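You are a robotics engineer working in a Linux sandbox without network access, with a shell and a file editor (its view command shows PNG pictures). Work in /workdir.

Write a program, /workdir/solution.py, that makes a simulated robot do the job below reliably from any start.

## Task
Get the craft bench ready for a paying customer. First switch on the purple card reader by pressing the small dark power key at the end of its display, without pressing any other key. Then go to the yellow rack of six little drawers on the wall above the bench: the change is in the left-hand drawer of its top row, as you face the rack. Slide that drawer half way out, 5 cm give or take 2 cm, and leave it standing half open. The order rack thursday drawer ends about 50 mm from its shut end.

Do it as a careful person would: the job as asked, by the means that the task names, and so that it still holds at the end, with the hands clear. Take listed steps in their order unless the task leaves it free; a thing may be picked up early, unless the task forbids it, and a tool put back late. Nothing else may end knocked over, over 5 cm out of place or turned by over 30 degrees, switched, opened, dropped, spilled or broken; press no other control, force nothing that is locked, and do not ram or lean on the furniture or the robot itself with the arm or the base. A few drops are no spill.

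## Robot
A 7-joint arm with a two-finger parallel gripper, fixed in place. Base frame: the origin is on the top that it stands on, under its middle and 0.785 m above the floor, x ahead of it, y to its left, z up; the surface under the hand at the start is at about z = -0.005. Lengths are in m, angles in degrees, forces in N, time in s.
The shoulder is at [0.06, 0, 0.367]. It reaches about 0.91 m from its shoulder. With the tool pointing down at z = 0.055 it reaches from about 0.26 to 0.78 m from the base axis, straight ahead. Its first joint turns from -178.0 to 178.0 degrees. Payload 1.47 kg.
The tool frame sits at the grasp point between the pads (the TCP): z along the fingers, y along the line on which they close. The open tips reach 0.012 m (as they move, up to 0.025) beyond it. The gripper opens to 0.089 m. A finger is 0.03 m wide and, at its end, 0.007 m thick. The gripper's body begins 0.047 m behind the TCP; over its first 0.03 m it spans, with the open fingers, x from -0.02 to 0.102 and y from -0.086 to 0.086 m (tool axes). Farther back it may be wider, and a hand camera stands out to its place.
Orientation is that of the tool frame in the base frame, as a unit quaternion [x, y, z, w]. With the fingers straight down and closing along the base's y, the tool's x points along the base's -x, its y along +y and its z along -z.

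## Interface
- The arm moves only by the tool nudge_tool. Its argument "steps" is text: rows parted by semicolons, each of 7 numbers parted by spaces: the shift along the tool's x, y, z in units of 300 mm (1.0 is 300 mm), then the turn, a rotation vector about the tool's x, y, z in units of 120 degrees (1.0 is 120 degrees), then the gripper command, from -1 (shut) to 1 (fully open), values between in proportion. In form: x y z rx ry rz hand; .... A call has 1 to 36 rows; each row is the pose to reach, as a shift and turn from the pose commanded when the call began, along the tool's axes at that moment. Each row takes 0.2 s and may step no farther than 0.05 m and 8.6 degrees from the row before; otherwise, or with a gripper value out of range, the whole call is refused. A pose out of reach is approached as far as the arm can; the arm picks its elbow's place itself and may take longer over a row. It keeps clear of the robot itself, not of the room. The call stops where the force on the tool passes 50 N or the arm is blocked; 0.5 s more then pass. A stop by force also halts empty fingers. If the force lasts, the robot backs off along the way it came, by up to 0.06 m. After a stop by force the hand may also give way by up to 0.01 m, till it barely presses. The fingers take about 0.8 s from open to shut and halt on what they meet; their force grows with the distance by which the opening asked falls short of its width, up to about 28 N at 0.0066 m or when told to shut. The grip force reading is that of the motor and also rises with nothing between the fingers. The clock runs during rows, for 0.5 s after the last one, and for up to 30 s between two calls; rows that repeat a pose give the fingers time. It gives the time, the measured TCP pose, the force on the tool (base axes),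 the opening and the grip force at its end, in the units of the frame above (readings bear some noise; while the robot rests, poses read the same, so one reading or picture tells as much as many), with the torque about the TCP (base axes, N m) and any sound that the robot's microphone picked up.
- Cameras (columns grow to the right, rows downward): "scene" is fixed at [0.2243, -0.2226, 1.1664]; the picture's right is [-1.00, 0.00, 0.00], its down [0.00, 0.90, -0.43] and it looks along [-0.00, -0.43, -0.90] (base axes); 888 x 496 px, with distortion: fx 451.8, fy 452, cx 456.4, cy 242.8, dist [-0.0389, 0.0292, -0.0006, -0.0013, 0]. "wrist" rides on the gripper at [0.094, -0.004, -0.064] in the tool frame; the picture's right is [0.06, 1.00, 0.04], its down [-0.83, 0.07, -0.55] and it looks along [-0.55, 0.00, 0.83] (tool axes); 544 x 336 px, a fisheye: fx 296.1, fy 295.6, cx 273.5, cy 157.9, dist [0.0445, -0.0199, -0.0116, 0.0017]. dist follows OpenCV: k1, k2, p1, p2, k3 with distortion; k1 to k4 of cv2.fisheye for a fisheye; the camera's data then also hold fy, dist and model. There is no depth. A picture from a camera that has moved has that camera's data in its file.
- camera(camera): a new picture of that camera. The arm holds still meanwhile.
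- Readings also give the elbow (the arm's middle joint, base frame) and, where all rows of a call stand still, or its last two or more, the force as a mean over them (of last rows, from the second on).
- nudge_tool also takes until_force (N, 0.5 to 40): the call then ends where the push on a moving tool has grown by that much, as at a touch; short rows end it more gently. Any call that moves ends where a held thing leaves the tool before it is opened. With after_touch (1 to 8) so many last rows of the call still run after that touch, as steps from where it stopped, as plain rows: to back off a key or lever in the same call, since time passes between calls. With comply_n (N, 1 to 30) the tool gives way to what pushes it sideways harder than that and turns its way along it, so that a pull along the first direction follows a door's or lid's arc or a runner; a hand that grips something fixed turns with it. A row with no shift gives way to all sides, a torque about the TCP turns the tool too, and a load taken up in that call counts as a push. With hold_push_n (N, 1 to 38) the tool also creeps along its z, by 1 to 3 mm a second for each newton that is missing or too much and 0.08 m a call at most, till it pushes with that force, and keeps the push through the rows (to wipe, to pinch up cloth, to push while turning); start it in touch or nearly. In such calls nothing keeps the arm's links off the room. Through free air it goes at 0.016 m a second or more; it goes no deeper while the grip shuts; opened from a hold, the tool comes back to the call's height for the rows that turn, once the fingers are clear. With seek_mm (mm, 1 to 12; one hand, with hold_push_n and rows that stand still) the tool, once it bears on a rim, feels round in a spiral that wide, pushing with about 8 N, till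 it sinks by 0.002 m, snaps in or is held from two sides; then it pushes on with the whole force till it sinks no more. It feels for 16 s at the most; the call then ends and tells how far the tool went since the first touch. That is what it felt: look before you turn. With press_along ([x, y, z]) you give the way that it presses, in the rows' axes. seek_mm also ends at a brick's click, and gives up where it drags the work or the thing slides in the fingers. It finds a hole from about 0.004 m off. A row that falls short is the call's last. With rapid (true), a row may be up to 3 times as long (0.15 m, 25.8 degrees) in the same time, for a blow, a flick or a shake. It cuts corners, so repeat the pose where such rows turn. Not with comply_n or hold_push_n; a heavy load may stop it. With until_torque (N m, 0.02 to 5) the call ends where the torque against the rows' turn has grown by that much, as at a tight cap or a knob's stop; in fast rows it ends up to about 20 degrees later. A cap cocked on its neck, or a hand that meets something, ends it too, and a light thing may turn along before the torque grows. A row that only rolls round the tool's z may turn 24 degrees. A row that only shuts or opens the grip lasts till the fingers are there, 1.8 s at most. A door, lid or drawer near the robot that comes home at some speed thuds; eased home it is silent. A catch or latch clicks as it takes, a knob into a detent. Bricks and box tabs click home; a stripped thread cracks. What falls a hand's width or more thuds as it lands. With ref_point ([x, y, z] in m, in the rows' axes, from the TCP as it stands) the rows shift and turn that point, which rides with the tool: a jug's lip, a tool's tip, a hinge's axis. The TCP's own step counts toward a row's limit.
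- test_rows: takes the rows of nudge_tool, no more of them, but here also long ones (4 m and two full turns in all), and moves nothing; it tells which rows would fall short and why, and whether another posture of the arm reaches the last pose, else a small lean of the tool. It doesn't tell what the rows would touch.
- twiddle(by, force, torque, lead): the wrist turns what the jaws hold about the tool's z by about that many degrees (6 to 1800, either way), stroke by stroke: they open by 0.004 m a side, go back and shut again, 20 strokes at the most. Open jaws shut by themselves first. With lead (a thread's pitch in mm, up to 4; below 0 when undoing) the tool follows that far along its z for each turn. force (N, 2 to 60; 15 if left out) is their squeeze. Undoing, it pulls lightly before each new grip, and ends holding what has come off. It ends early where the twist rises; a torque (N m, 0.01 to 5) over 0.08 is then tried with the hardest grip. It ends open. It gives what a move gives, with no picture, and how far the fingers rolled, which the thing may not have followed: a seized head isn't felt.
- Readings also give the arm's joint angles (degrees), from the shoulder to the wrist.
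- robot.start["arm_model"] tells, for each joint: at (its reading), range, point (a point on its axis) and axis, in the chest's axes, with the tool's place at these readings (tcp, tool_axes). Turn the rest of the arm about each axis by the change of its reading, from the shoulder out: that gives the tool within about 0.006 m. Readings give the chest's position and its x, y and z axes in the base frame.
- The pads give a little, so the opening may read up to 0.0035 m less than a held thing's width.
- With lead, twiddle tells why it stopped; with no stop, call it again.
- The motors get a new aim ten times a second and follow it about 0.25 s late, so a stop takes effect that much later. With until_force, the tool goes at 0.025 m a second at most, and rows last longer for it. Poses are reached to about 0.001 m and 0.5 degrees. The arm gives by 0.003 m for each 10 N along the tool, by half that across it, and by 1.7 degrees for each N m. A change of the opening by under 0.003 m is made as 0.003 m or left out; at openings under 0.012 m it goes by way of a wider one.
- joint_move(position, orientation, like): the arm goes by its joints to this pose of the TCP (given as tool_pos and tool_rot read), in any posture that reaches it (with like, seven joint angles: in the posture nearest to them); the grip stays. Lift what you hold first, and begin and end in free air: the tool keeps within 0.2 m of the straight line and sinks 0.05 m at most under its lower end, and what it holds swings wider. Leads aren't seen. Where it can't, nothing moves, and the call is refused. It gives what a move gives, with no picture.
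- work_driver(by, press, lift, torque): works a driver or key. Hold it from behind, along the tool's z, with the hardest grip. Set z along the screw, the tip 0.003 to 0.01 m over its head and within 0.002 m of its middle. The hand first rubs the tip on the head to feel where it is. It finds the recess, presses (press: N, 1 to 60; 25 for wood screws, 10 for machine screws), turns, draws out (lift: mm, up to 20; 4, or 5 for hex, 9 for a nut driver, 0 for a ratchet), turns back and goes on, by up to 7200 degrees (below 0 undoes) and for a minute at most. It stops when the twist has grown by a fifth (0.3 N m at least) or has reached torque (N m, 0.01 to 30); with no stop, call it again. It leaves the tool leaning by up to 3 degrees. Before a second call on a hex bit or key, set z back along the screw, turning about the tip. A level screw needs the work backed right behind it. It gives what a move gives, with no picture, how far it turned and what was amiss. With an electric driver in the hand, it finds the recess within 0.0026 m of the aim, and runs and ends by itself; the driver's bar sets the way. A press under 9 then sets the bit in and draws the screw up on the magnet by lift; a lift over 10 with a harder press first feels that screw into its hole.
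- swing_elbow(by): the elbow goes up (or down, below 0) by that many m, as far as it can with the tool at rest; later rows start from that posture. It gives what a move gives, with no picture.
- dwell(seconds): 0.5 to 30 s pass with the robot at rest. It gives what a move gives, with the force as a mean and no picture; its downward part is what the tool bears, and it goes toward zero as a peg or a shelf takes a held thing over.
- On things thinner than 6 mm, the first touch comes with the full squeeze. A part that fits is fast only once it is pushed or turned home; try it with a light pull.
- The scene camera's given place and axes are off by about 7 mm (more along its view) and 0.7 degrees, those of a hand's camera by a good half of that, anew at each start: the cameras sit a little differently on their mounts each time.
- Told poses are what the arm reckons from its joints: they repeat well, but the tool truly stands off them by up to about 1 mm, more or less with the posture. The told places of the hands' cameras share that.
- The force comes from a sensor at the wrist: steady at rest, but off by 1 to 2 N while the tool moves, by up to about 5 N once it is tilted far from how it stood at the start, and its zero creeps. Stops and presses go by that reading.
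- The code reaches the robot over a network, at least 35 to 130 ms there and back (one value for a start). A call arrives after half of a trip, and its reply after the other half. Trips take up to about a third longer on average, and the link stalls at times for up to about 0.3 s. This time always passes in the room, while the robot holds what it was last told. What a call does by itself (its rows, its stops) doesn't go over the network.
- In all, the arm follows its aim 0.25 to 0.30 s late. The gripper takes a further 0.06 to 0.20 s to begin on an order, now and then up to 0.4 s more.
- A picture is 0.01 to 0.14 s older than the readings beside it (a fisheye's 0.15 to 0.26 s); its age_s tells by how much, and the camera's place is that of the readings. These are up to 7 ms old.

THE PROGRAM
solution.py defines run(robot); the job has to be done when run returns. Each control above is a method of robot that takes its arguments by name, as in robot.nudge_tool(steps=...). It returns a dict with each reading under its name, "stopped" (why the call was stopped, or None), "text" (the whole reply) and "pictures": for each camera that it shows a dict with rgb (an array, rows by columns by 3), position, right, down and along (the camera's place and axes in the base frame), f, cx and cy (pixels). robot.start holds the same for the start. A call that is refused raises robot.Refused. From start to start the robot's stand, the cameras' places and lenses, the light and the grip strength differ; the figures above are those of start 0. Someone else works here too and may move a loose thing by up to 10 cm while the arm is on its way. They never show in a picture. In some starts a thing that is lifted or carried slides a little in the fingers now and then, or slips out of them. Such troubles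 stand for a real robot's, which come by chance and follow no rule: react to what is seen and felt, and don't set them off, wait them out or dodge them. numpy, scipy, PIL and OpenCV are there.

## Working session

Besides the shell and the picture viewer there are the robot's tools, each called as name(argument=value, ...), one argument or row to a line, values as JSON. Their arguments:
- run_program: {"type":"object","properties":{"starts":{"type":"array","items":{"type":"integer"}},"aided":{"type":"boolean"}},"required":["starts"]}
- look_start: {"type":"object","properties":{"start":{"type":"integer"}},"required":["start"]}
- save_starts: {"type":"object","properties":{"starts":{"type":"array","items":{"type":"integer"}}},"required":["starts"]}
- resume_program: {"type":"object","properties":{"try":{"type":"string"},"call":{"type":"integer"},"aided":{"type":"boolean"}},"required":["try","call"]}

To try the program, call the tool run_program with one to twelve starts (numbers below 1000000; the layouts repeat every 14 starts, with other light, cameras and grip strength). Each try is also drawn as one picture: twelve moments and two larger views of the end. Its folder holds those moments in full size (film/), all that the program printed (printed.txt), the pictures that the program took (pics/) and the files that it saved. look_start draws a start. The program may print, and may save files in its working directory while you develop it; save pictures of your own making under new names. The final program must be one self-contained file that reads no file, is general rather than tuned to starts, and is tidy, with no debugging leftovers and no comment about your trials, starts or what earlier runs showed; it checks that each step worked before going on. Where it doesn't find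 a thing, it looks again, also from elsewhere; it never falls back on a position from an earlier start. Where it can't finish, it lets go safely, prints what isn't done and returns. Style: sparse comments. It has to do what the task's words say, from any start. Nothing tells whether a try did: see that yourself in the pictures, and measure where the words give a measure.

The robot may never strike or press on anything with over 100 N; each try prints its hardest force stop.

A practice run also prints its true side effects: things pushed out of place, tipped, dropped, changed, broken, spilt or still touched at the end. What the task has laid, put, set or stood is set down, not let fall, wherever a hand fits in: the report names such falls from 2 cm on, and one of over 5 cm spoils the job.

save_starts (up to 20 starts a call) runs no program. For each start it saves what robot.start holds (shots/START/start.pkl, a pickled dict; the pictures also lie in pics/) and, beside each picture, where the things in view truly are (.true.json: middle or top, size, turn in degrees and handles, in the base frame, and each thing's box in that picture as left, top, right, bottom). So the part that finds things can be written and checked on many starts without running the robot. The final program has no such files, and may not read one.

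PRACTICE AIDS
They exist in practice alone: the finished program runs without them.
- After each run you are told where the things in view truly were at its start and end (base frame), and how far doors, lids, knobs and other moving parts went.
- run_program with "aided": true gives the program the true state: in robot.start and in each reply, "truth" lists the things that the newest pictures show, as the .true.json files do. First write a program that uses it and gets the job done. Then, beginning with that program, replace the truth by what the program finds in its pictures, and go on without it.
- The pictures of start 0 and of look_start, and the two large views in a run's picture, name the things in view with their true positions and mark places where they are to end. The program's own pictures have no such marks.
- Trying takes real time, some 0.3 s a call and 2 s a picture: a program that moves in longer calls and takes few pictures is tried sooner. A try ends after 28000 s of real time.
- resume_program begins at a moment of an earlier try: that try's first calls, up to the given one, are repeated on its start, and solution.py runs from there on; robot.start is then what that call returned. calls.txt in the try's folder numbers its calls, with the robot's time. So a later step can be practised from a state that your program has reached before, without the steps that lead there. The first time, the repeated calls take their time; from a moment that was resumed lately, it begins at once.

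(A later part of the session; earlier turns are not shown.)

View /workdir/w/m0.png

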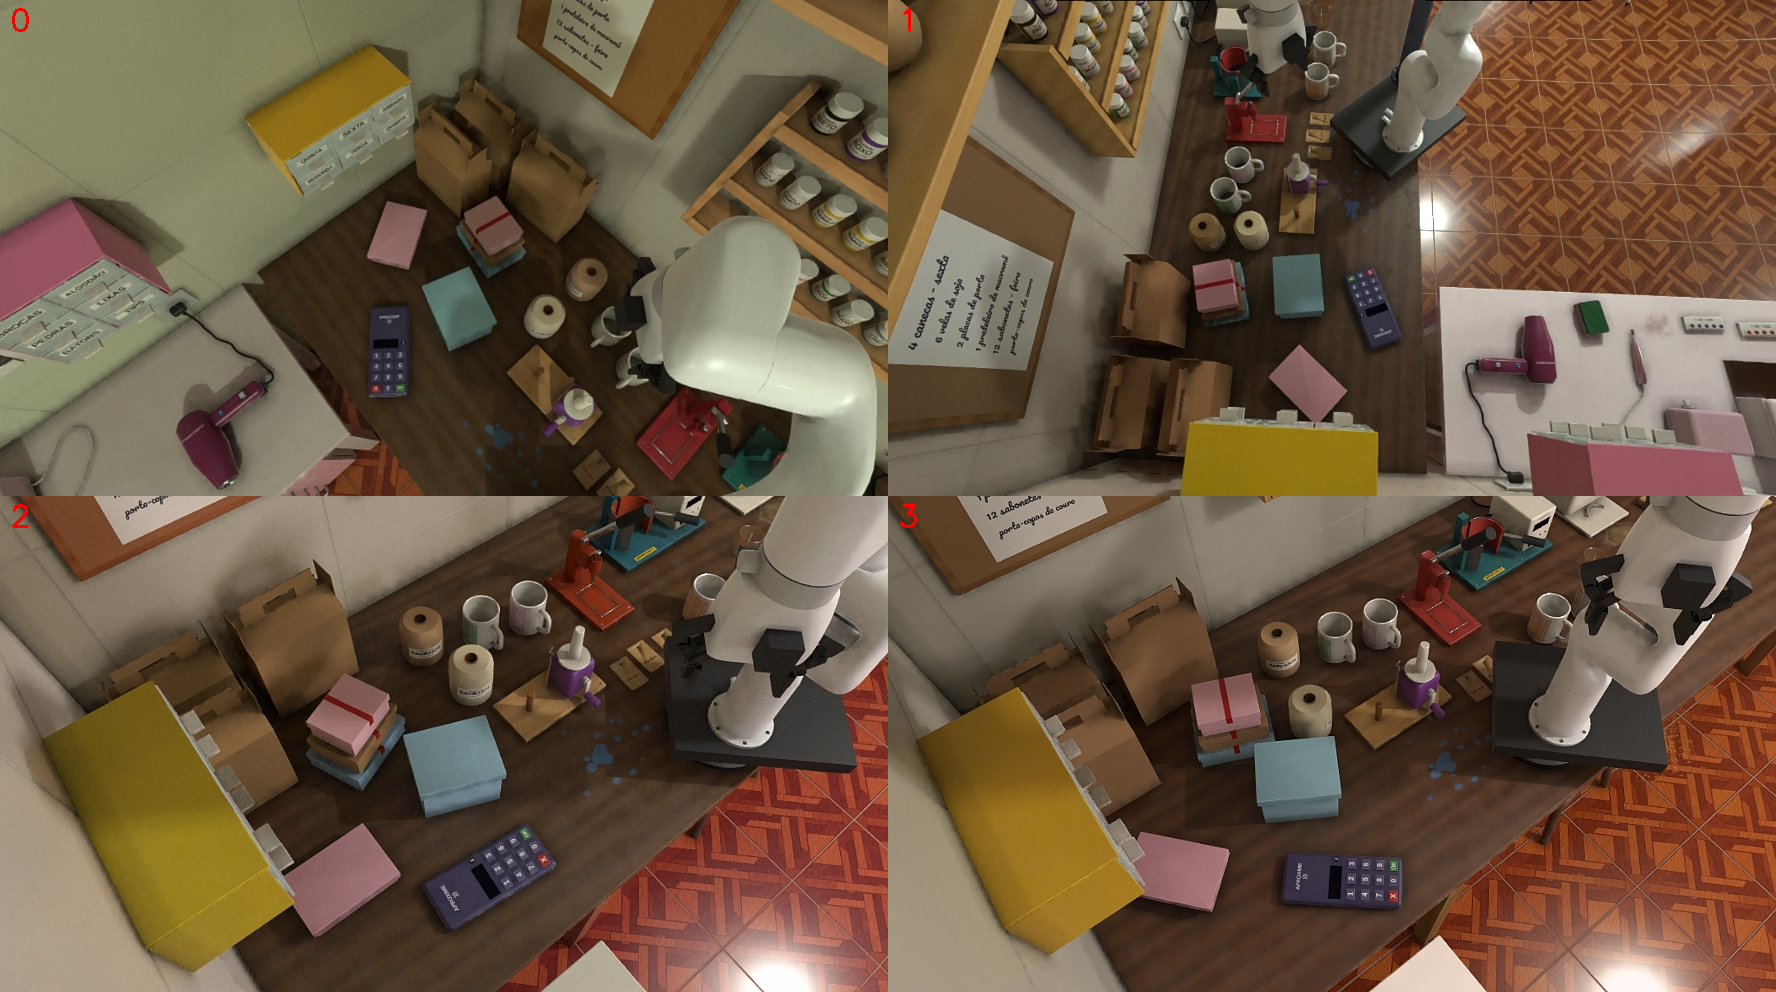

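View /workdir/w/m4.png

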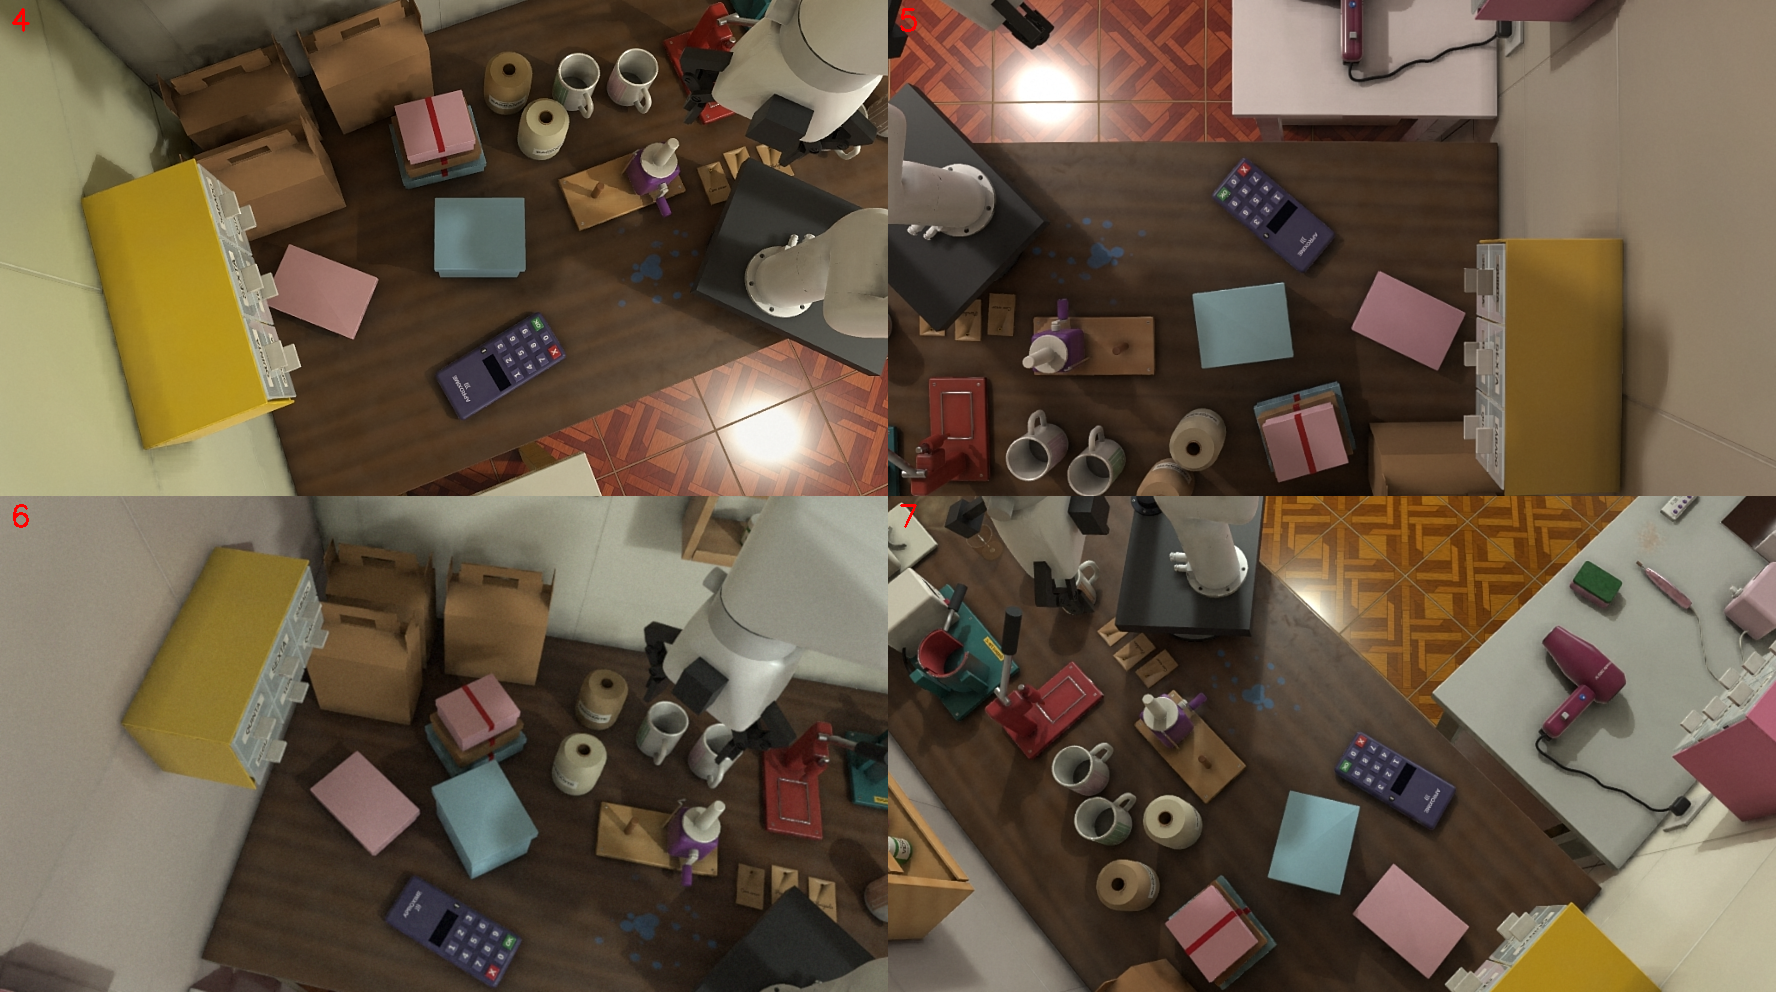

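View /workdir/w/m8.png

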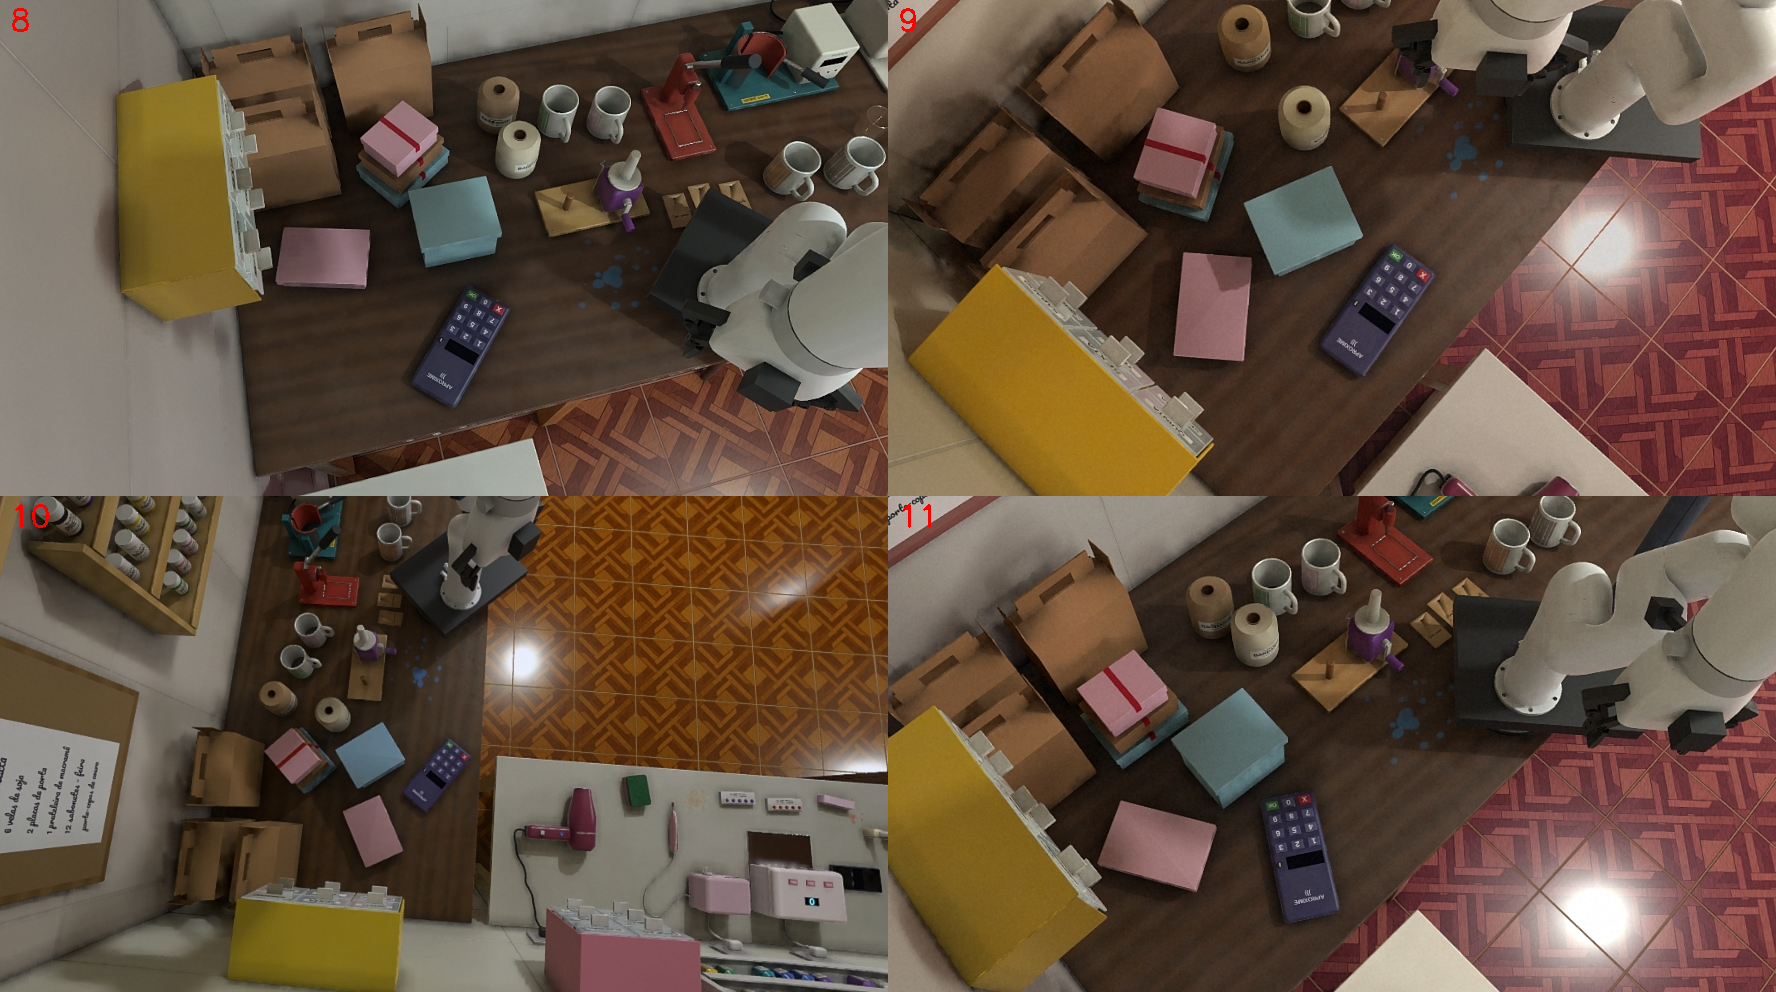

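View /workdir/w/m12.png

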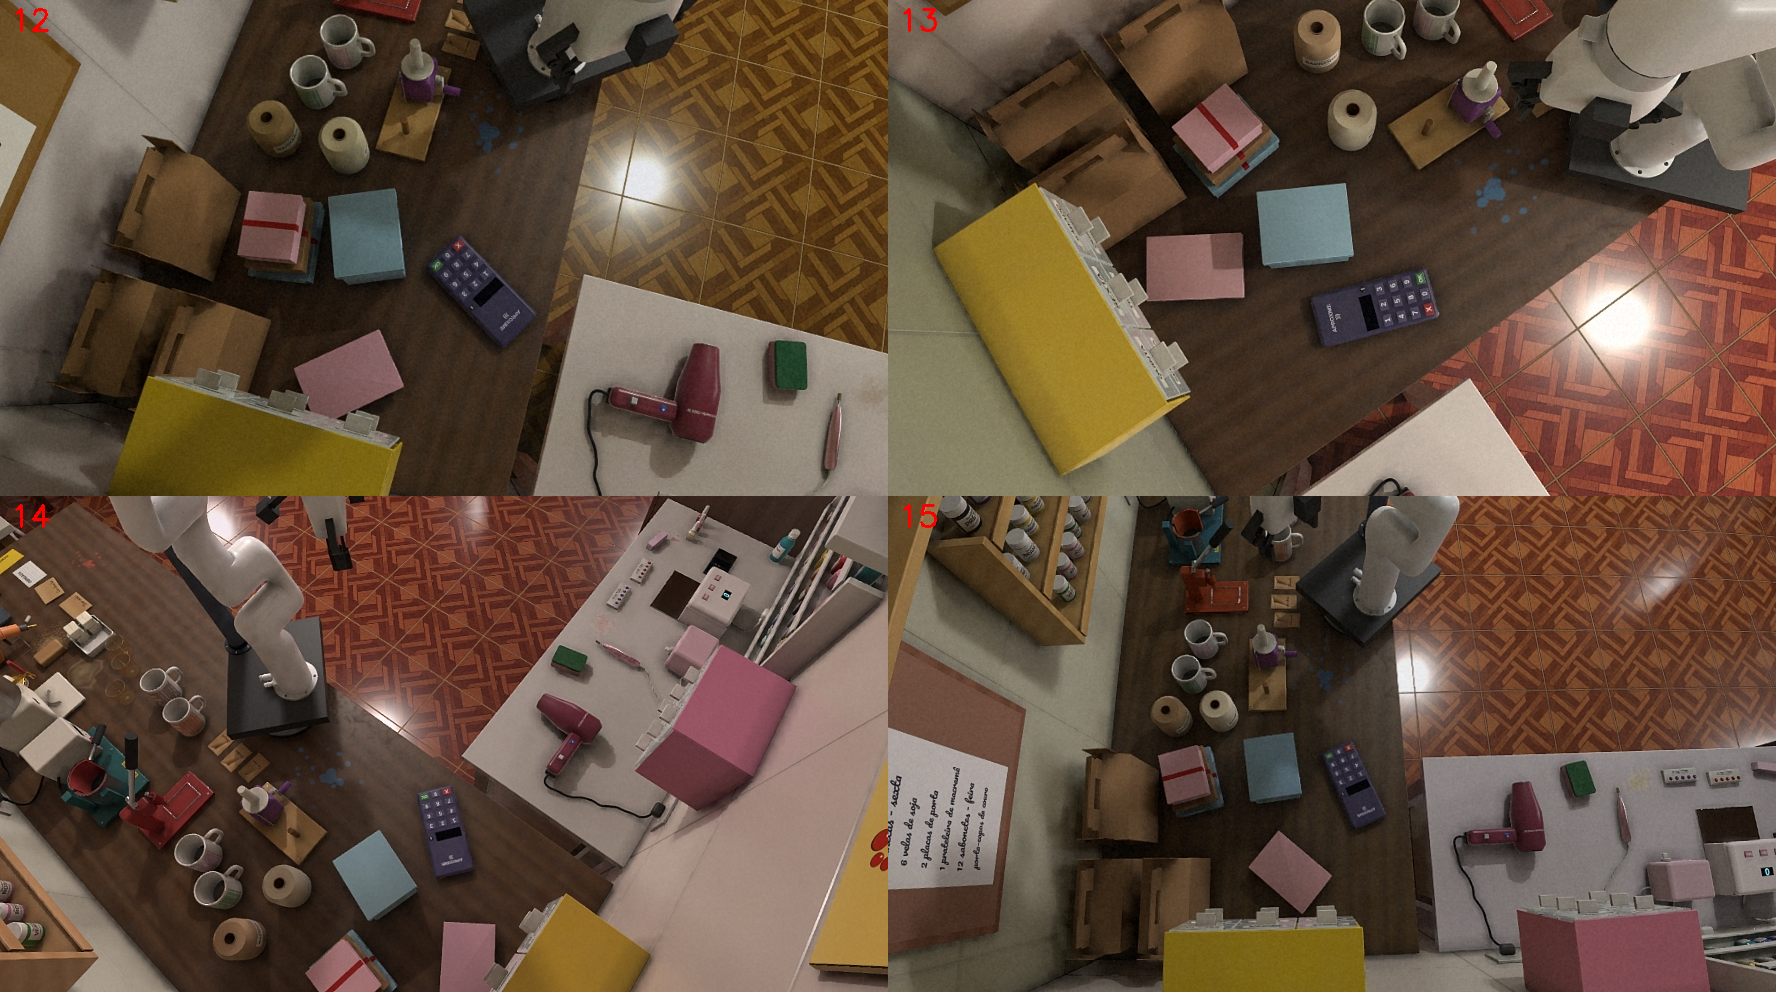

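```bash
cd /workdir; cat > w/z.py <<'E'
import pickle,cv2,numpy as np,json
rows=[];rows2=[]
for s in [2,4,5,9,11,13]:
    d=pickle.load(open(f'shots/{s}/start.pkl','rb'))
    im=d['pictures']['scene']['rgb'][:,:,::-1].copy()
    im=cv2.copyMakeBorder(im,100,100,100,100,0)
    for t in json.load(open(f'shots/{s}/pics/000_scene.true.json'))['things']:
        if 'box' not in t: continue
        b=t['box'];x=(b[0]+b[2])//2+100;y=(b[1]+b[3])//2+100
        if 'power' in t['name']: rows.append(cv2.resize(im[y-70:y+70,x-70:x+70],None,fx=4,fy=4,interpolation=cv2.INTER_CUBIC))
        if 'drawer' in t['name']: rows2.append(cv2.resize(im[y-70:y+70,x-70:x+70],None,fx=4,fy=4,interpolation=cv2.INTER_CUBIC))
cv2.imwrite('w/z1.png',np.vstack([np.hstack(rows[:3]),np.hstack(rows[3:])]))
cv2.imwrite('w/z2.png',np.vstack([np.hstack(rows2[:3]),np.hstack(rows2[3:])]))
E
python3 w/z.py
```

```text
(no output)
```

View /workdir/w/z1.png

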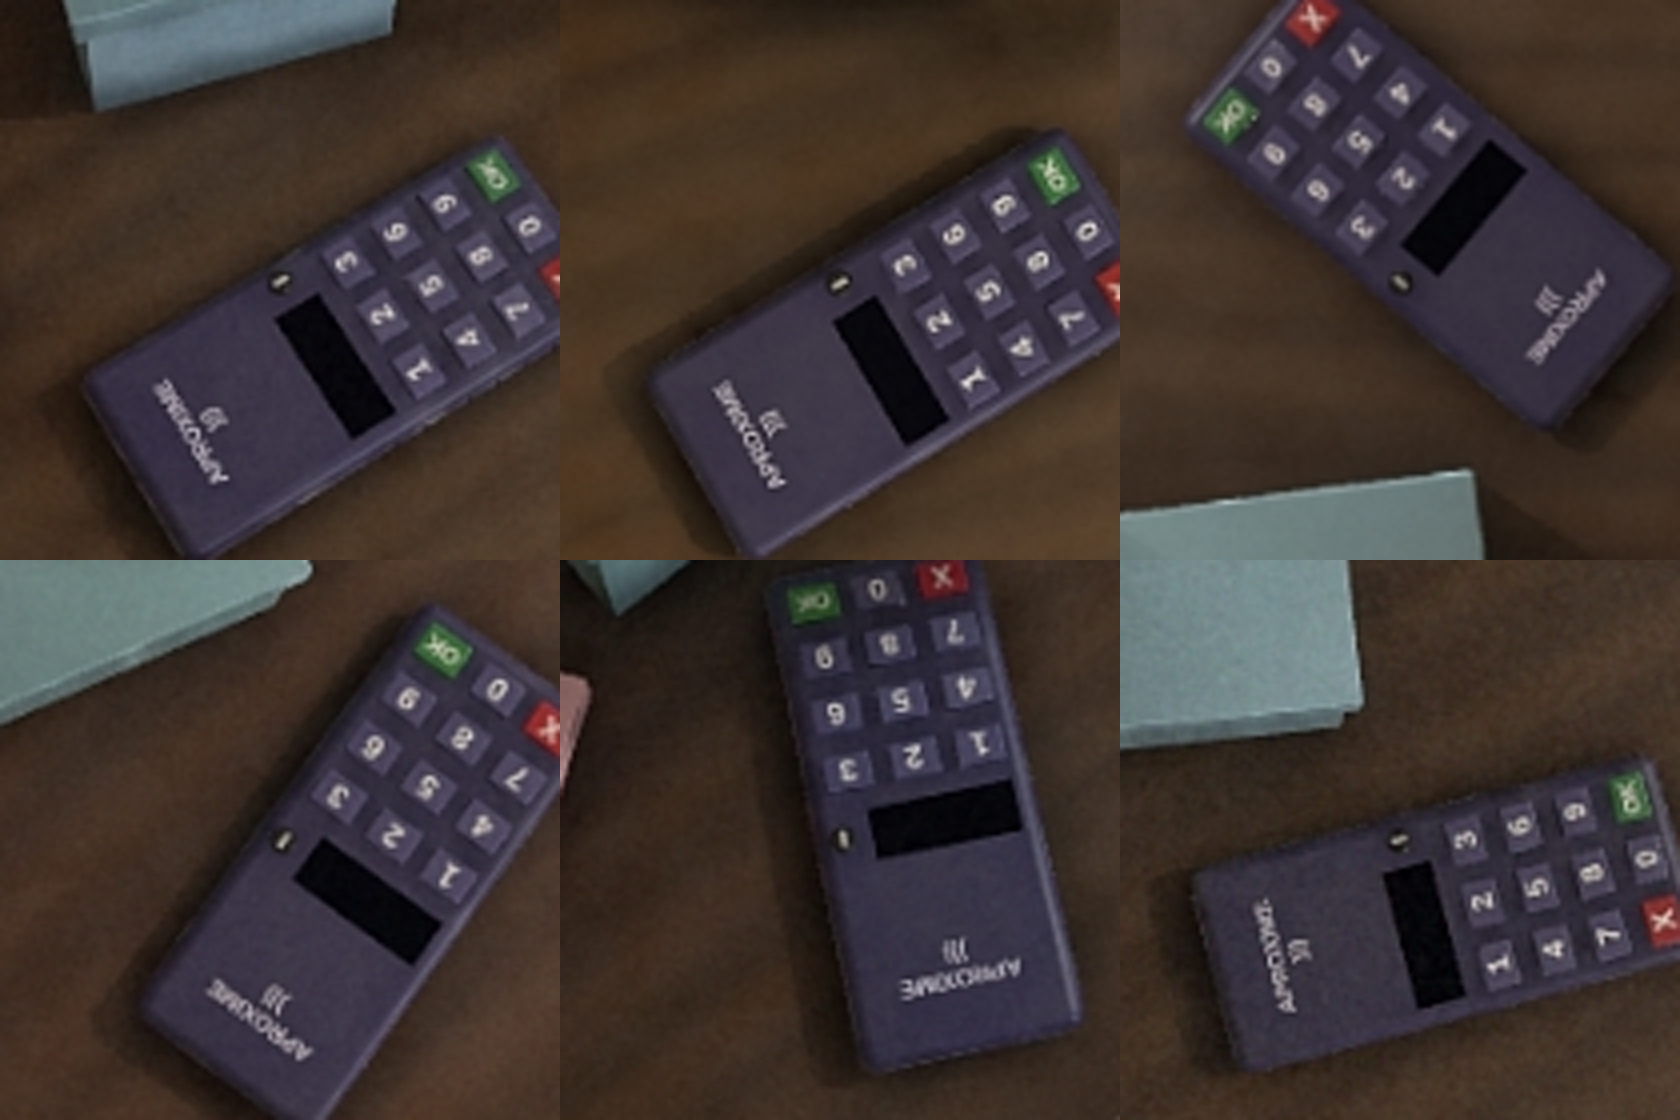

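View /workdir/w/z2.png

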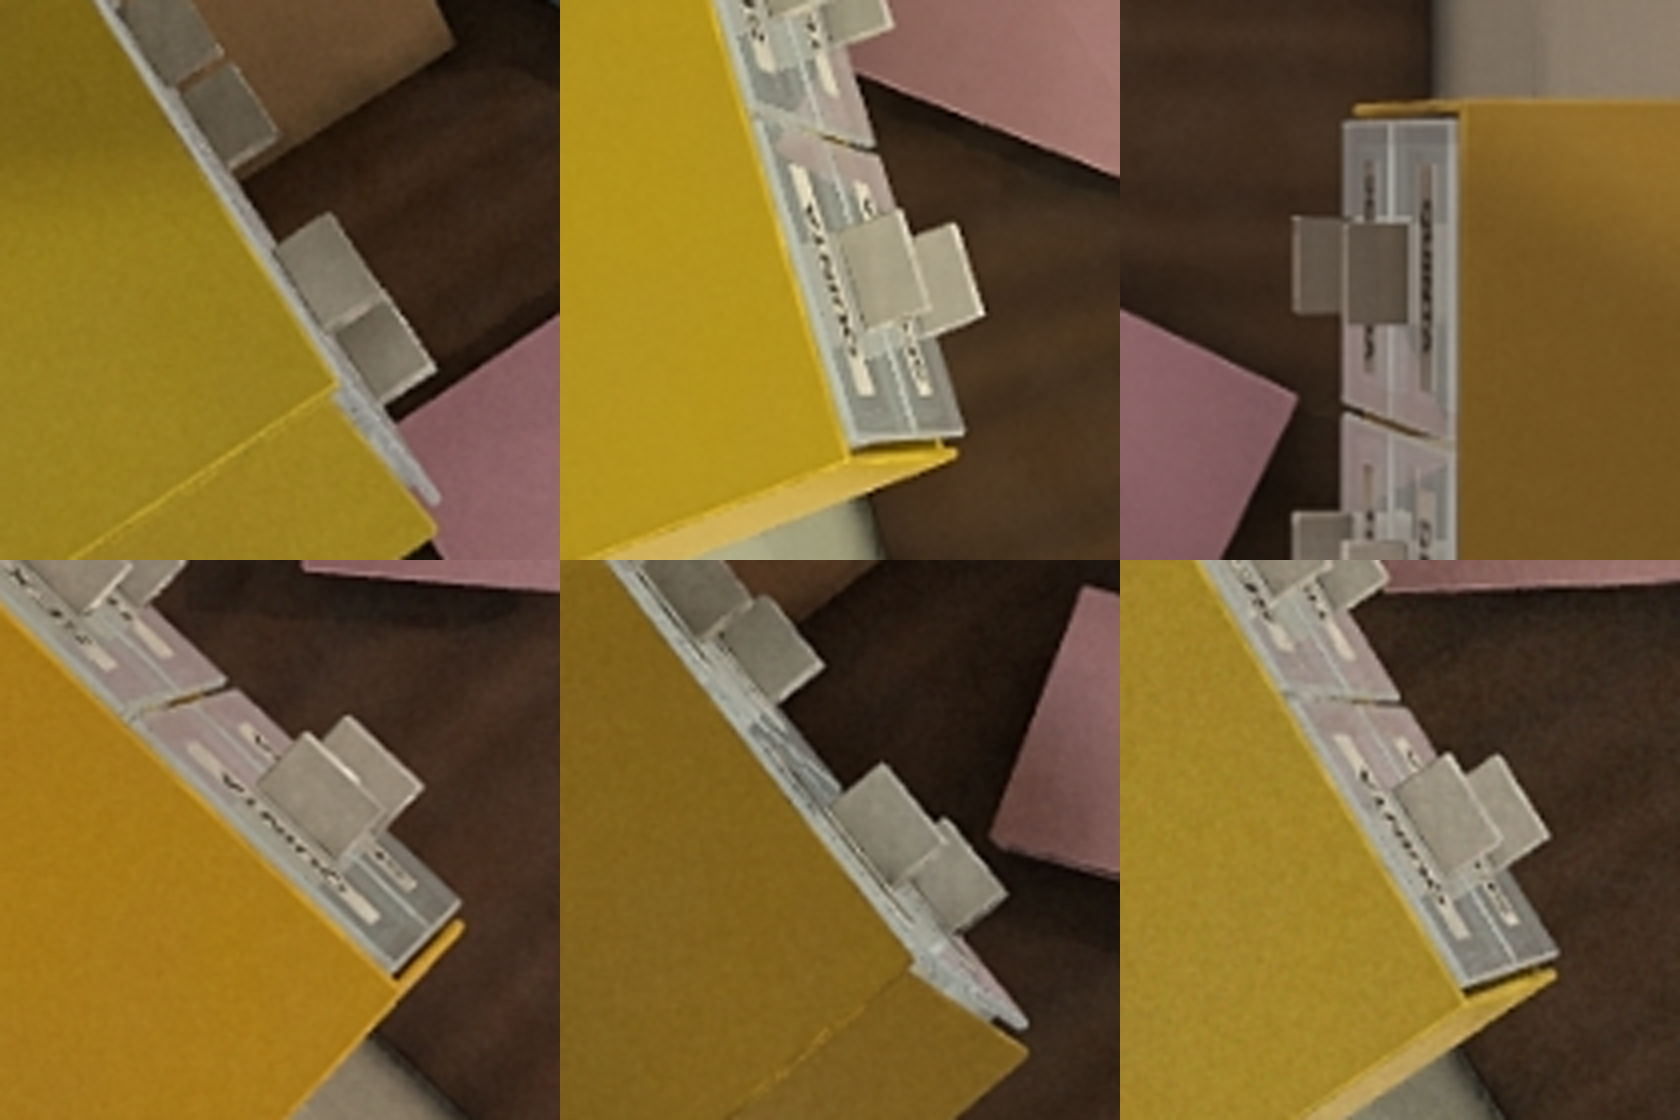

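```bash
cd /workdir; cat > w/lib.py <<'E'
import numpy as np
import cv2
from scipy.spatial.transform import Rotation as Rot
from scipy.optimize import least_squares

UP = np.array([0.0, 0.0, 1.0])

def unit(v):
    v = np.asarray(v, float)
    return v / np.linalg.norm(v)

def frame(z, x):
    z = unit(z)
    x = unit(x - z * np.dot(x, z))
    return np.column_stack([x, np.cross(z, x), z])

class Kin:
    def __init__(self, start):
        m = start["arm_model"]
        self.at = np.array(m["at"]); self.range = np.array(m["range"])
        self.point = np.array(m["point"]); self.axis = np.array([unit(a) for a in m["axis"]])
        self.tcp = np.array(m["tcp"]); self.axes = np.array(m["tool_axes"]).T
        self.chest = np.array(start["chest position"])
    def fk(self, q, pts=False):
        R = np.eye(3); t = np.zeros(3); P=[]
        for a, p, d in zip(self.axis, self.point, np.radians(np.asarray(q) - self.at)):
            P.append(R@p+t+self.chest)
            r = Rot.from_rotvec(a * d).as_matrix()
            t = t + R @ (p - r @ p); R = R @ r
        if pts: return np.array(P)
        return R @ self.tcp + t + self.chest, R @ self.axes
    def ik(self, p, R, q0):
        q0=np.array(q0,float)
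        def res(q):
            pp, RR = self.fk(q)
            return np.r_[(pp - p) * 1000, Rot.from_matrix(R.T @ RR).as_rotvec() * 300, (q - q0) * 0.003]
        s = least_squares(res, np.clip(q0,self.range[:,0]+1,self.range[:,1]-1), bounds=(self.range[:, 0], self.range[:, 1]))
        return s.x, np.linalg.norm(s.fun[:6])

class Arm:
    def __init__(self, robot):
        self.robot = robot
        self.last = robot.start
        self.p = np.array(self.last["tool_pos"], float)
        self.R = Rot.from_quat(self.last["tool_rot"]).as_matrix()
        self.grip = 1.0
    def take(self, r):
        self.last = r
        self.p = np.array(r["tool_pos"], float)
        self.R = Rot.from_quat(r["tool_rot"]).as_matrix()
        return r
    def rows(self, p, R, step=0.04, turn=7.5, hold=0):
        d = self.R.T @ (p - self.p)
        w = Rot.from_matrix(self.R.T @ R).as_rotvec(degrees=True)
        n = int(max(1, np.ceil(np.linalg.norm(d) / step), np.ceil(np.linalg.norm(w) / turn)))
        out = []
        for s in list(np.arange(1, n + 1) / n) + [1.0] * hold:
            out.append(" ".join(f"{v:.5f}" for v in np.r_[d * s / 0.3, w * s / 120, self.grip]))
        return "; ".join(out)
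    def move(self, p=None, R=None, grip=None, step=0.04, turn=7.5, hold=0, **kw):
        if grip is not None: self.grip = grip
        p = self.p if p is None else np.asarray(p, float); R = self.R if R is None else R
        r = self.take(self.robot.nudge_tool(steps=self.rows(p, R, step, turn, hold), **kw))
        print('move', np.round(p,4), 'err', np.round((self.p-p)*1000,1), round(np.degrees(Rot.from_matrix(R.T@self.R).magnitude()),2), r['stopped'], 'F', r['ft_force'], 'w', r['width'], 'q', r['joint angles'], list(r.get('pictures',{})), 't', r['t'])
        return r
E
cat > w/reach.py <<'E'
import sys; sys.path.insert(0,'w')
from lib import *
import pickle,json
np.set_printoptions(precision=3,suppress=True,linewidth=200)
for s in range(14):
    d=pickle.load(open(f'shots/{s}/start.pkl','rb'))
    k=Kin(d)
    t=[t for t in json.load(open(f'shots/{s}/pics/000_scene.true.json'))['things'] if 'drawer' in t['name']][0]
    h=np.array(t['handles'][0]);n=unit(t['axis'])
    print(s,np.linalg.norm(h-[.06,0,.367]))
    for pitch in (0,10,20):
        z=-n*np.cos(np.radians(pitch))-UP*np.sin(np.radians(pitch))
        for q0 in ([-50,50,0,120,0,-20,180-5],[-50,50,0,120,0,-20,0]):
            q,e=k.ik(h+n*0.01,frame(z,UP),q0)
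            print('   ',pitch,q.round(0),round(e,2))
E
python3 w/reach.py
```

```text
0 0.8578123337886906
    0 [-51.  72. -59.  48. -25. -44.  77.] 0.0
    0 [-78.  61.  23.  63. -36. -30.  11.] 0.0
    10 [-69.  62.  -6.  36. -90. -25.  92.] 1.38
    10 [-85.  56.  38.  70. -23. -15. -10.] 0.0
    20 [-60.  63. -40.  30. -90. -35. 121.] 28.18
    20 [-81.  50.  34.  70.  -6.  -2. -21.] 0.0
1 0.8374491029310378
    0 [-41.  69. -62.  60. -23. -50.  75.] 0.0
    0 [-74.  55.  18.  71. -35. -35.  14.] 0.0
    10 [-48.  61. -50.  53. -53. -42.  88.] 0.0
    10 [-84.  51.  37.  78. -27. -18.  -5.] 0.0
    20 [-56.  63. -43.  29. -90. -39. 123.] 14.66
    20 [-83.  46.  37.  78.  -9.  -5. -19.] 0.0
2 0.8473139913869002
    0 [-45.  70. -61.  56. -23. -47.  76.] 0.0
    0 [-75.  57.  19.  68. -34. -33.  13.] 0.0
    10 [-53.  63. -47.  46. -57. -38.  92.] 0.0
    10 [-84.  53.  37.  74. -25. -17.  -7.] 0.0
    20 [-58.  63. -42.  30. -90. -37. 123.] 20.63
    20 [-82.  48.  35.  74.  -8.  -4. -19.] 0.0
3 0.8294823687095465
    0 [-34.  70. -69.  69. -17. -51.  75.] 0.0
    0 [-67.  52.  11.  77. -24. -38.  11.] 0.0
    10 [-39.  60. -56.  64. -44. -43.  83.] 0.0
    10 [-75.  47.  24.  81. -24. -24.   3.] 0.0
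    20 [-53.  63. -49.  30. -90. -39. 129.] 2.96
    20 [-77.  43.  30.  81. -11.  -9. -11.] 0.0
4 0.7971856747333084
    0 [-27.  68. -72.  80. -17. -58.  75.] 0.0
    0 [-67.  45.   8.  88. -25. -44.  12.] 0.0
    10 [-31.  56. -61.  78. -40. -49.  77.] 0.0
    10 [-75.  40.  20.  91. -27. -29.   9.] 0.0
    20 [-42.  48. -44.  64. -76. -38.  97.] 0.0
    20 [-83.  38.  34.  92. -15. -12.  -8.] 0.0
5 0.8379057226203913
    0 [-34.  71. -68.  65. -18. -49.  76.] 0.0
    0 [-66.  53.  12.  74. -24. -37.  10.] 0.0
    10 [-40.  60. -55.  60. -46. -40.  85.] 0.0
    10 [-73.  48.  24.  78. -22. -22.   1.] 0.0
    20 [-51.  63. -49.  30. -90. -37. 129.] 9.1
    20 [-74.  44.  28.  78.  -9.  -8. -12.] 0.0
6 0.8383459906267817
    0 [-49.  70. -63.  60. -22. -50.  75.] 0.0
    0 [-80.  55.  15.  70. -35. -35.  17.] 0.0
    10 [-55.  62. -51.  53. -51. -42.  88.] 0.0
    10 [-91.  52.  36.  77. -28. -19.  -4.] 0.0
    20 [-64.  63. -43.  30. -90. -38. 123.] 14.14
    20 [-90.  47.  37.  77. -10.  -5. -19.] 0.0
7 0.8487508468331563
    0 [-37.  70. -64.  58. -21. -46.  76.] 0.0
    0 [-67.  56.  16.  69. -27. -33.   9.] 0.0
    10 [-45.  62. -49.  50. -54. -37.  90.] 0.0
    10 [-74.  51.  29.  74. -22. -19.  -3.] 0.0
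    20 [-51.  63. -46.  30. -90. -36. 126.] 19.21
    20 [-73.  47.  29.  74.  -7.  -5. -15.] 0.0
8 0.7988491722471771
    0 [-28.  67. -71.  79. -19. -58.  75.] 0.0
    0 [-67.  45.  10.  87. -27. -43.  13.] 0.0
    10 [-33.  55. -59.  76. -43. -49.  78.] 0.0
    10 [-77.  41.  24.  90. -29. -27.   8.] 0.0
    20 [-43.  50. -46.  61. -77. -40. 101.] 0.0
    20 [-84.  38.  36.  91. -15. -11. -10.] 0.0
9 0.7959378116410853
    0 [-83.  39.  43.  83. 158.  21. 175.] 0.0
    0 [-62.  45.  10.  88. -24. -44.  11.] 0.0
    10 [-79.  41.  42.  72. 159.   3. 175.] 0.0
    10 [-70.  40.  21.  91. -27. -29.   8.] 0.0
    20 [-72.  47.  40.  54. 157. -17. 175.] 0.0
    20 [-78.  38.  34.  92. -15. -12.  -7.] 0.0
10 0.8688716821257324
    0 [-45.  74. -59.  44. -24. -39.  77.] 0.0
    0 [-69.  63.  23.  59. -30. -28.   6.] 0.0
    10 [-71.  60.  19.  51. -71. -14.  51.] 0.0
    10 [-74.  57.  32.  66. -20. -15.  -9.] 0.0
    20 [-78.  58.  40.  60. -50.   3.  15.] 0.0
    20 [-70.  52.  28.  65.  -5.  -2. -18.] 0.0
11 0.8036000248880036
    0 [-30.  67. -69.  77. -19. -57.  74.] 0.0
    0 [-68.  47.  10.  85. -28. -42.  14.] 0.0
    10 [-35.  56. -58.  74. -43. -49.  78.] 0.0
    10 [-79.  42.  25.  88. -30. -26.   7.] 0.0
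    20 [-44.  52. -47.  57. -77. -41. 103.] 0.0
    20 [-84.  40.  37.  89. -14. -10. -11.] 0.0
12 0.7923925794705552
    0 [-81.  38.  41.  84. 160.  22. 175.] 0.0
    0 [-61.  44.  10.  90. -23. -44.  10.] 0.0
    10 [-77.  39.  40.  74. 160.   4. 175.] 0.0
    10 [-68.  39.  19.  93. -25. -30.   8.] 0.0
    20 [-70.  45.  38.  57. 159. -16. 175.] 0.0
    20 [-75.  36.  32.  93. -15. -13.  -6.] 0.0
13 0.8732502505009662
    0 [-43.  74. -60.  43. -23. -37.  78.] 0.0
    0 [-65.  63.  20.  58. -25. -28.   5.] 0.0
    10 [-66.  60.  14.  49. -69. -14.  53.] 0.0
    10 [-68.  57.  27.  64. -17. -15.  -8.] 0.0
    20 [-74.  57.  37.  58. -49.   3.  18.] 0.0
    20 [-66.  52.  24.  63.  -4.  -1. -15.] 0.0
```

```bash
cd /workdir; cat w/lib.py > solution.py; cat >> solution.py <<'E'

import pickle
def run(robot):
    arm = Arm(robot); kin = Kin(robot.start)
    tr = robot.start['truth']
    print(type(tr))
    things = tr if isinstance(tr, list) else tr['things']
    key = np.array([t for t in things if 'power' in t['name']][0]['handles'][0])
    dr = [t for t in things if 'thursday' in t['name']][0]
    h = np.array(dr['handles'][0]); n = unit(dr['axis'])
    shots = []
    def shot(tag):
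        r = robot.camera(camera='wrist')
        print(tag, list(r.keys()), r['text'][:300])
        print([t for t in r['truth'] if 'paint' not in t['name']])
        shots.append((tag, r['pictures']['wrist'], arm.p.copy(), arm.R.copy()))
        pickle.dump(shots, open('shots.pkl', 'wb'))
    def jm(p, R, q0):
        q, e = kin.ik(p, R, q0)
        r = arm.take(robot.joint_move(position=list(map(float,p)), orientation=list(map(float,Rot.from_matrix(R).as_quat())), like=list(map(float,q))))
        print('jm', q.round(1), e, r['text'])
    rad = unit(np.r_[key[:2] - [0.06, 0], 0])
    R = frame(-UP, rad)
    jm(key + UP * 0.2, R, [-50, 10, 0, 70, 0, 60, 0]); shot('a')
    arm.move(key + UP * 0.10, hold=1); shot('b')
    a = np.radians(33)
    arm.move(key + UP * 0.08, frame(-UP*np.cos(a) + rad*np.sin(a), rad), hold=1); shot('c')
    left = np.cross(UP, rad)
    arm.move(key + UP * 0.10, frame(-UP, left), hold=1); shot('d')
    arm.move(grip=-1, hold=4); shot('e')
    arm.move(key + UP * 0.045, hold=1); shot('f')
    arm.move(key + UP * 0.25)
    R = frame(-n, UP)
    jm(h + n * 0.20, R, [-50, 0, 0, 60, 0, -30, 0]); shot('g')
    arm.move(h + n * 0.2 + UP*0.05, hold=1); shot('h')
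    arm.move(h + n * 0.12, hold=1); shot('i')
    arm.move(h + n * 0.07, grip=0.3, hold=1); shot('j')
    arm.move(h + n * 0.045, hold=1); shot('k')
E
```

```text
(no output)
```

run_program(
  starts=[4],
  aided=true,
)

```text
start 4: the program ran to its end; ended at 25 s after 23 calls; force stops 0; side effects: none; picture: runs/002_start4/film.png
truly, at the start (base frame, m): card reader power key middle [0.389, -0.422, 0.015], slid to -0.0 (shut 0.0, open 0.002); order rack thursday drawer middle [0.574, -0.689, 0.442], slid to 0.0 (shut 0.0, open 0.101)
truly, at the end (base frame, m): card reader power key middle [0.389, -0.422, 0.015], slid to -0.0 (shut 0.0, open 0.002); order rack thursday drawer middle [0.574, -0.689, 0.442], slid to 0.0 (shut 0.0, open 0.101); order rack monday drawer middle [0.574, -0.689, 0.38], slid to 0.0 (shut 0.0, open 0.101); order rack friday drawer middle [0.505, -0.761, 0.442], slid to 0.0 (shut 0.0, open 0.101); order rack tuesday drawer middle [0.505, -0.761, 0.38], slid to 0.0 (shut 0.0, open 0.101); tassel middle [0.529, -0.759, 0.376], turned -122.0 degrees; order rack saturday drawer middle [0.436, -0.833, 0.442], slid to 0.0 (shut 0.0, open 0.101); order rack wednesday drawer middle [0.436, -0.833, 0.38], slid to 0.0 (shut 0.0, open 0.101); gift box lid middle [0.422, -0.743, 0.027], turned 95.0 degrees; nail art rack tip drawer middle [0.864, -0.385, 0.36], slid to 0.0 (shut 0.0, open 0.101); gift box lid middle [0.211, -0.517, 0.097], turned 116.0 degrees
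truly, parts that move: card reader power key slides from 0 (shut) to 2 (open) mm: -0 at the start, -0 to -0 on the way, -0 at the end; order rack thursday drawer slides from 0 (shut) to 101 (open) mm: 0 at the start, 0 to 0 on the way, 0 at the end; card reader three key slides from 0 (shut) to 2 (open) mm: -0 at the start, -0 to -0 on the way, -0 at the end; card reader two key slides from 0 (shut) to 2 (open) mm: -0 at the start, -0 to -0 on the way, -0 at the end; card reader six key slides from 0 (shut) to 2 (open) mm: -0 at the start, -0 to -0 on the way, -0 at the end; card reader five key slides from 0 (shut) to 2 (open) mm: -0 at the start, -0 to -0 on the way, -0 at the end; card reader one key slides from 0 (shut) to 2 (open) mm: -0 at the start, -0 to -0 on the way, -0 at the end; card reader nine key slides from 0 (shut) to 2 (open) mm: -0 at the start, -0 to -0 on the way, -0 at the end
.422, -0.743, 0.027], 'size': [0.181, 0.121, 0.02], 'yaw': 95.0, 'tilt': 0, 'foot_top_z': [0.017, 0.037]}, {'name': 'nail art rack tip drawer', 'centre': [0.864, -0.385, 0.36], 'handles': [[0.816, -0.339, 0.355]], 'moves': 'slides', 'axis': [-0.72, 0.69, 0.0], 'now': 0.0, 'shut_open': [0.0, 0.101]}]
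move [ 0.4935 -0.6119  0.437 ] err [-0.3  1.   0. ] 0.09 None F [1.3, -0.7, -0.1] w 0.0571 q [-106.4, 73.7, 86.1, 103.5, 5.9, -39.8, -78.3] [] t 24.6
k ['stopped', 'text', 'taken', 'truth', 'pictures'] taken
[{'name': 'card reader power key', 'centre': [0.389, -0.422, 0.015], 'handles': [[0.389, -0.422, 0.018]], 'moves': 'slides', 'axis': [0.0, 0.0, -1.0], 'now': -0.0, 'shut_open': [0.0, 0.002]}, {'name': 'order rack thursday drawer', 'centre': [0.574, -0.689, 0.442], 'handles': [[0.526, -0.643, 0.437]], 'moves': 'slides', 'axis': [-0.72, 0.69, 0.0], 'now': 0.0, 'shut_open': [0.0, 0.101]}, {'name': 'order rack monday drawer', 'centre': [0.574, -0.689, 0.38], 'handles': [[0.526, -0.643, 0.375]], 'moves': 'slides', 'axis': [-0.72, 0.69, 0.0], 'now': 0.0, 'shut_open': [0.0, 0.101]}, {'name': 'order rack friday drawer', 'centre': [0.505, -0.761, 0.442], 'handles': [[0.457, -0.715, 0.437]], 'moves': 'slides', 'axis': [-0.72, 0.69, 0.0], 'now': 0.0, 'shut_open': [0.0, 0.101]}, {'name': 'order rack tuesday drawer', 'centre': [0.505, -0.761, 0.38], 'handles': [[0.457, -0.715, 0.375]], 'moves': 'slides', 'axis': [-0.72, 0.69, 0.0], 'now': 0.0, 'shut_open': [0.0, 0.101]}, {'name': 'tassel', 'centre': [0.529, -0.759, 0.376], 'size': [0.017, 0.062, 0.018], 'yaw': -122.0, 'tilt': 0, 'foot_top_z': [0.367, 0.385]}, {'name': 'order rack saturday drawer', 'centre': [0.436, -0.833, 0.442], 'handles': [[0.388, -0.788, 0.437]], 'moves': 'slides', 'axis': [-0.72, 0.69, 0.0], 'now': 0.0, 'shut_open': [0.0, 0.101]}, {'name': 'order rack wednesday drawer', 'centre': [0.436, -0.833, 0.38], 'handles': [[0.388, -0.788, 0.375]], 'moves': 'slides', 'axis': [-0.72, 0.69, 0.0], 'now': 0.0, 'shut_open': [0.0, 0.101]}, {'name': 'gift box lid', 'centre': [0.422, -0.743, 0.027], 'size': [0.181, 0.121, 0.02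], 'yaw': 95.0, 'tilt': 0, 'foot_top_z': [0.017, 0.037]}, {'name': 'nail art rack tip drawer', 'centre': [0.864, -0.385, 0.36], 'handles': [[0.816, -0.339, 0.355]], 'moves': 'slides', 'axis': [-0.72, 0.69, 0.0], 'now': 0.0, 'shut_open': [0.0, 0.101]}, {'name': 'gift box lid', 'centre': [0.211, -0.517, 0.097], 'size': [0.161, 0.131, 0.02], 'yaw': 116.0, 'tilt': 0, 'foot_top_z': [0.087, 0.107]}]
```

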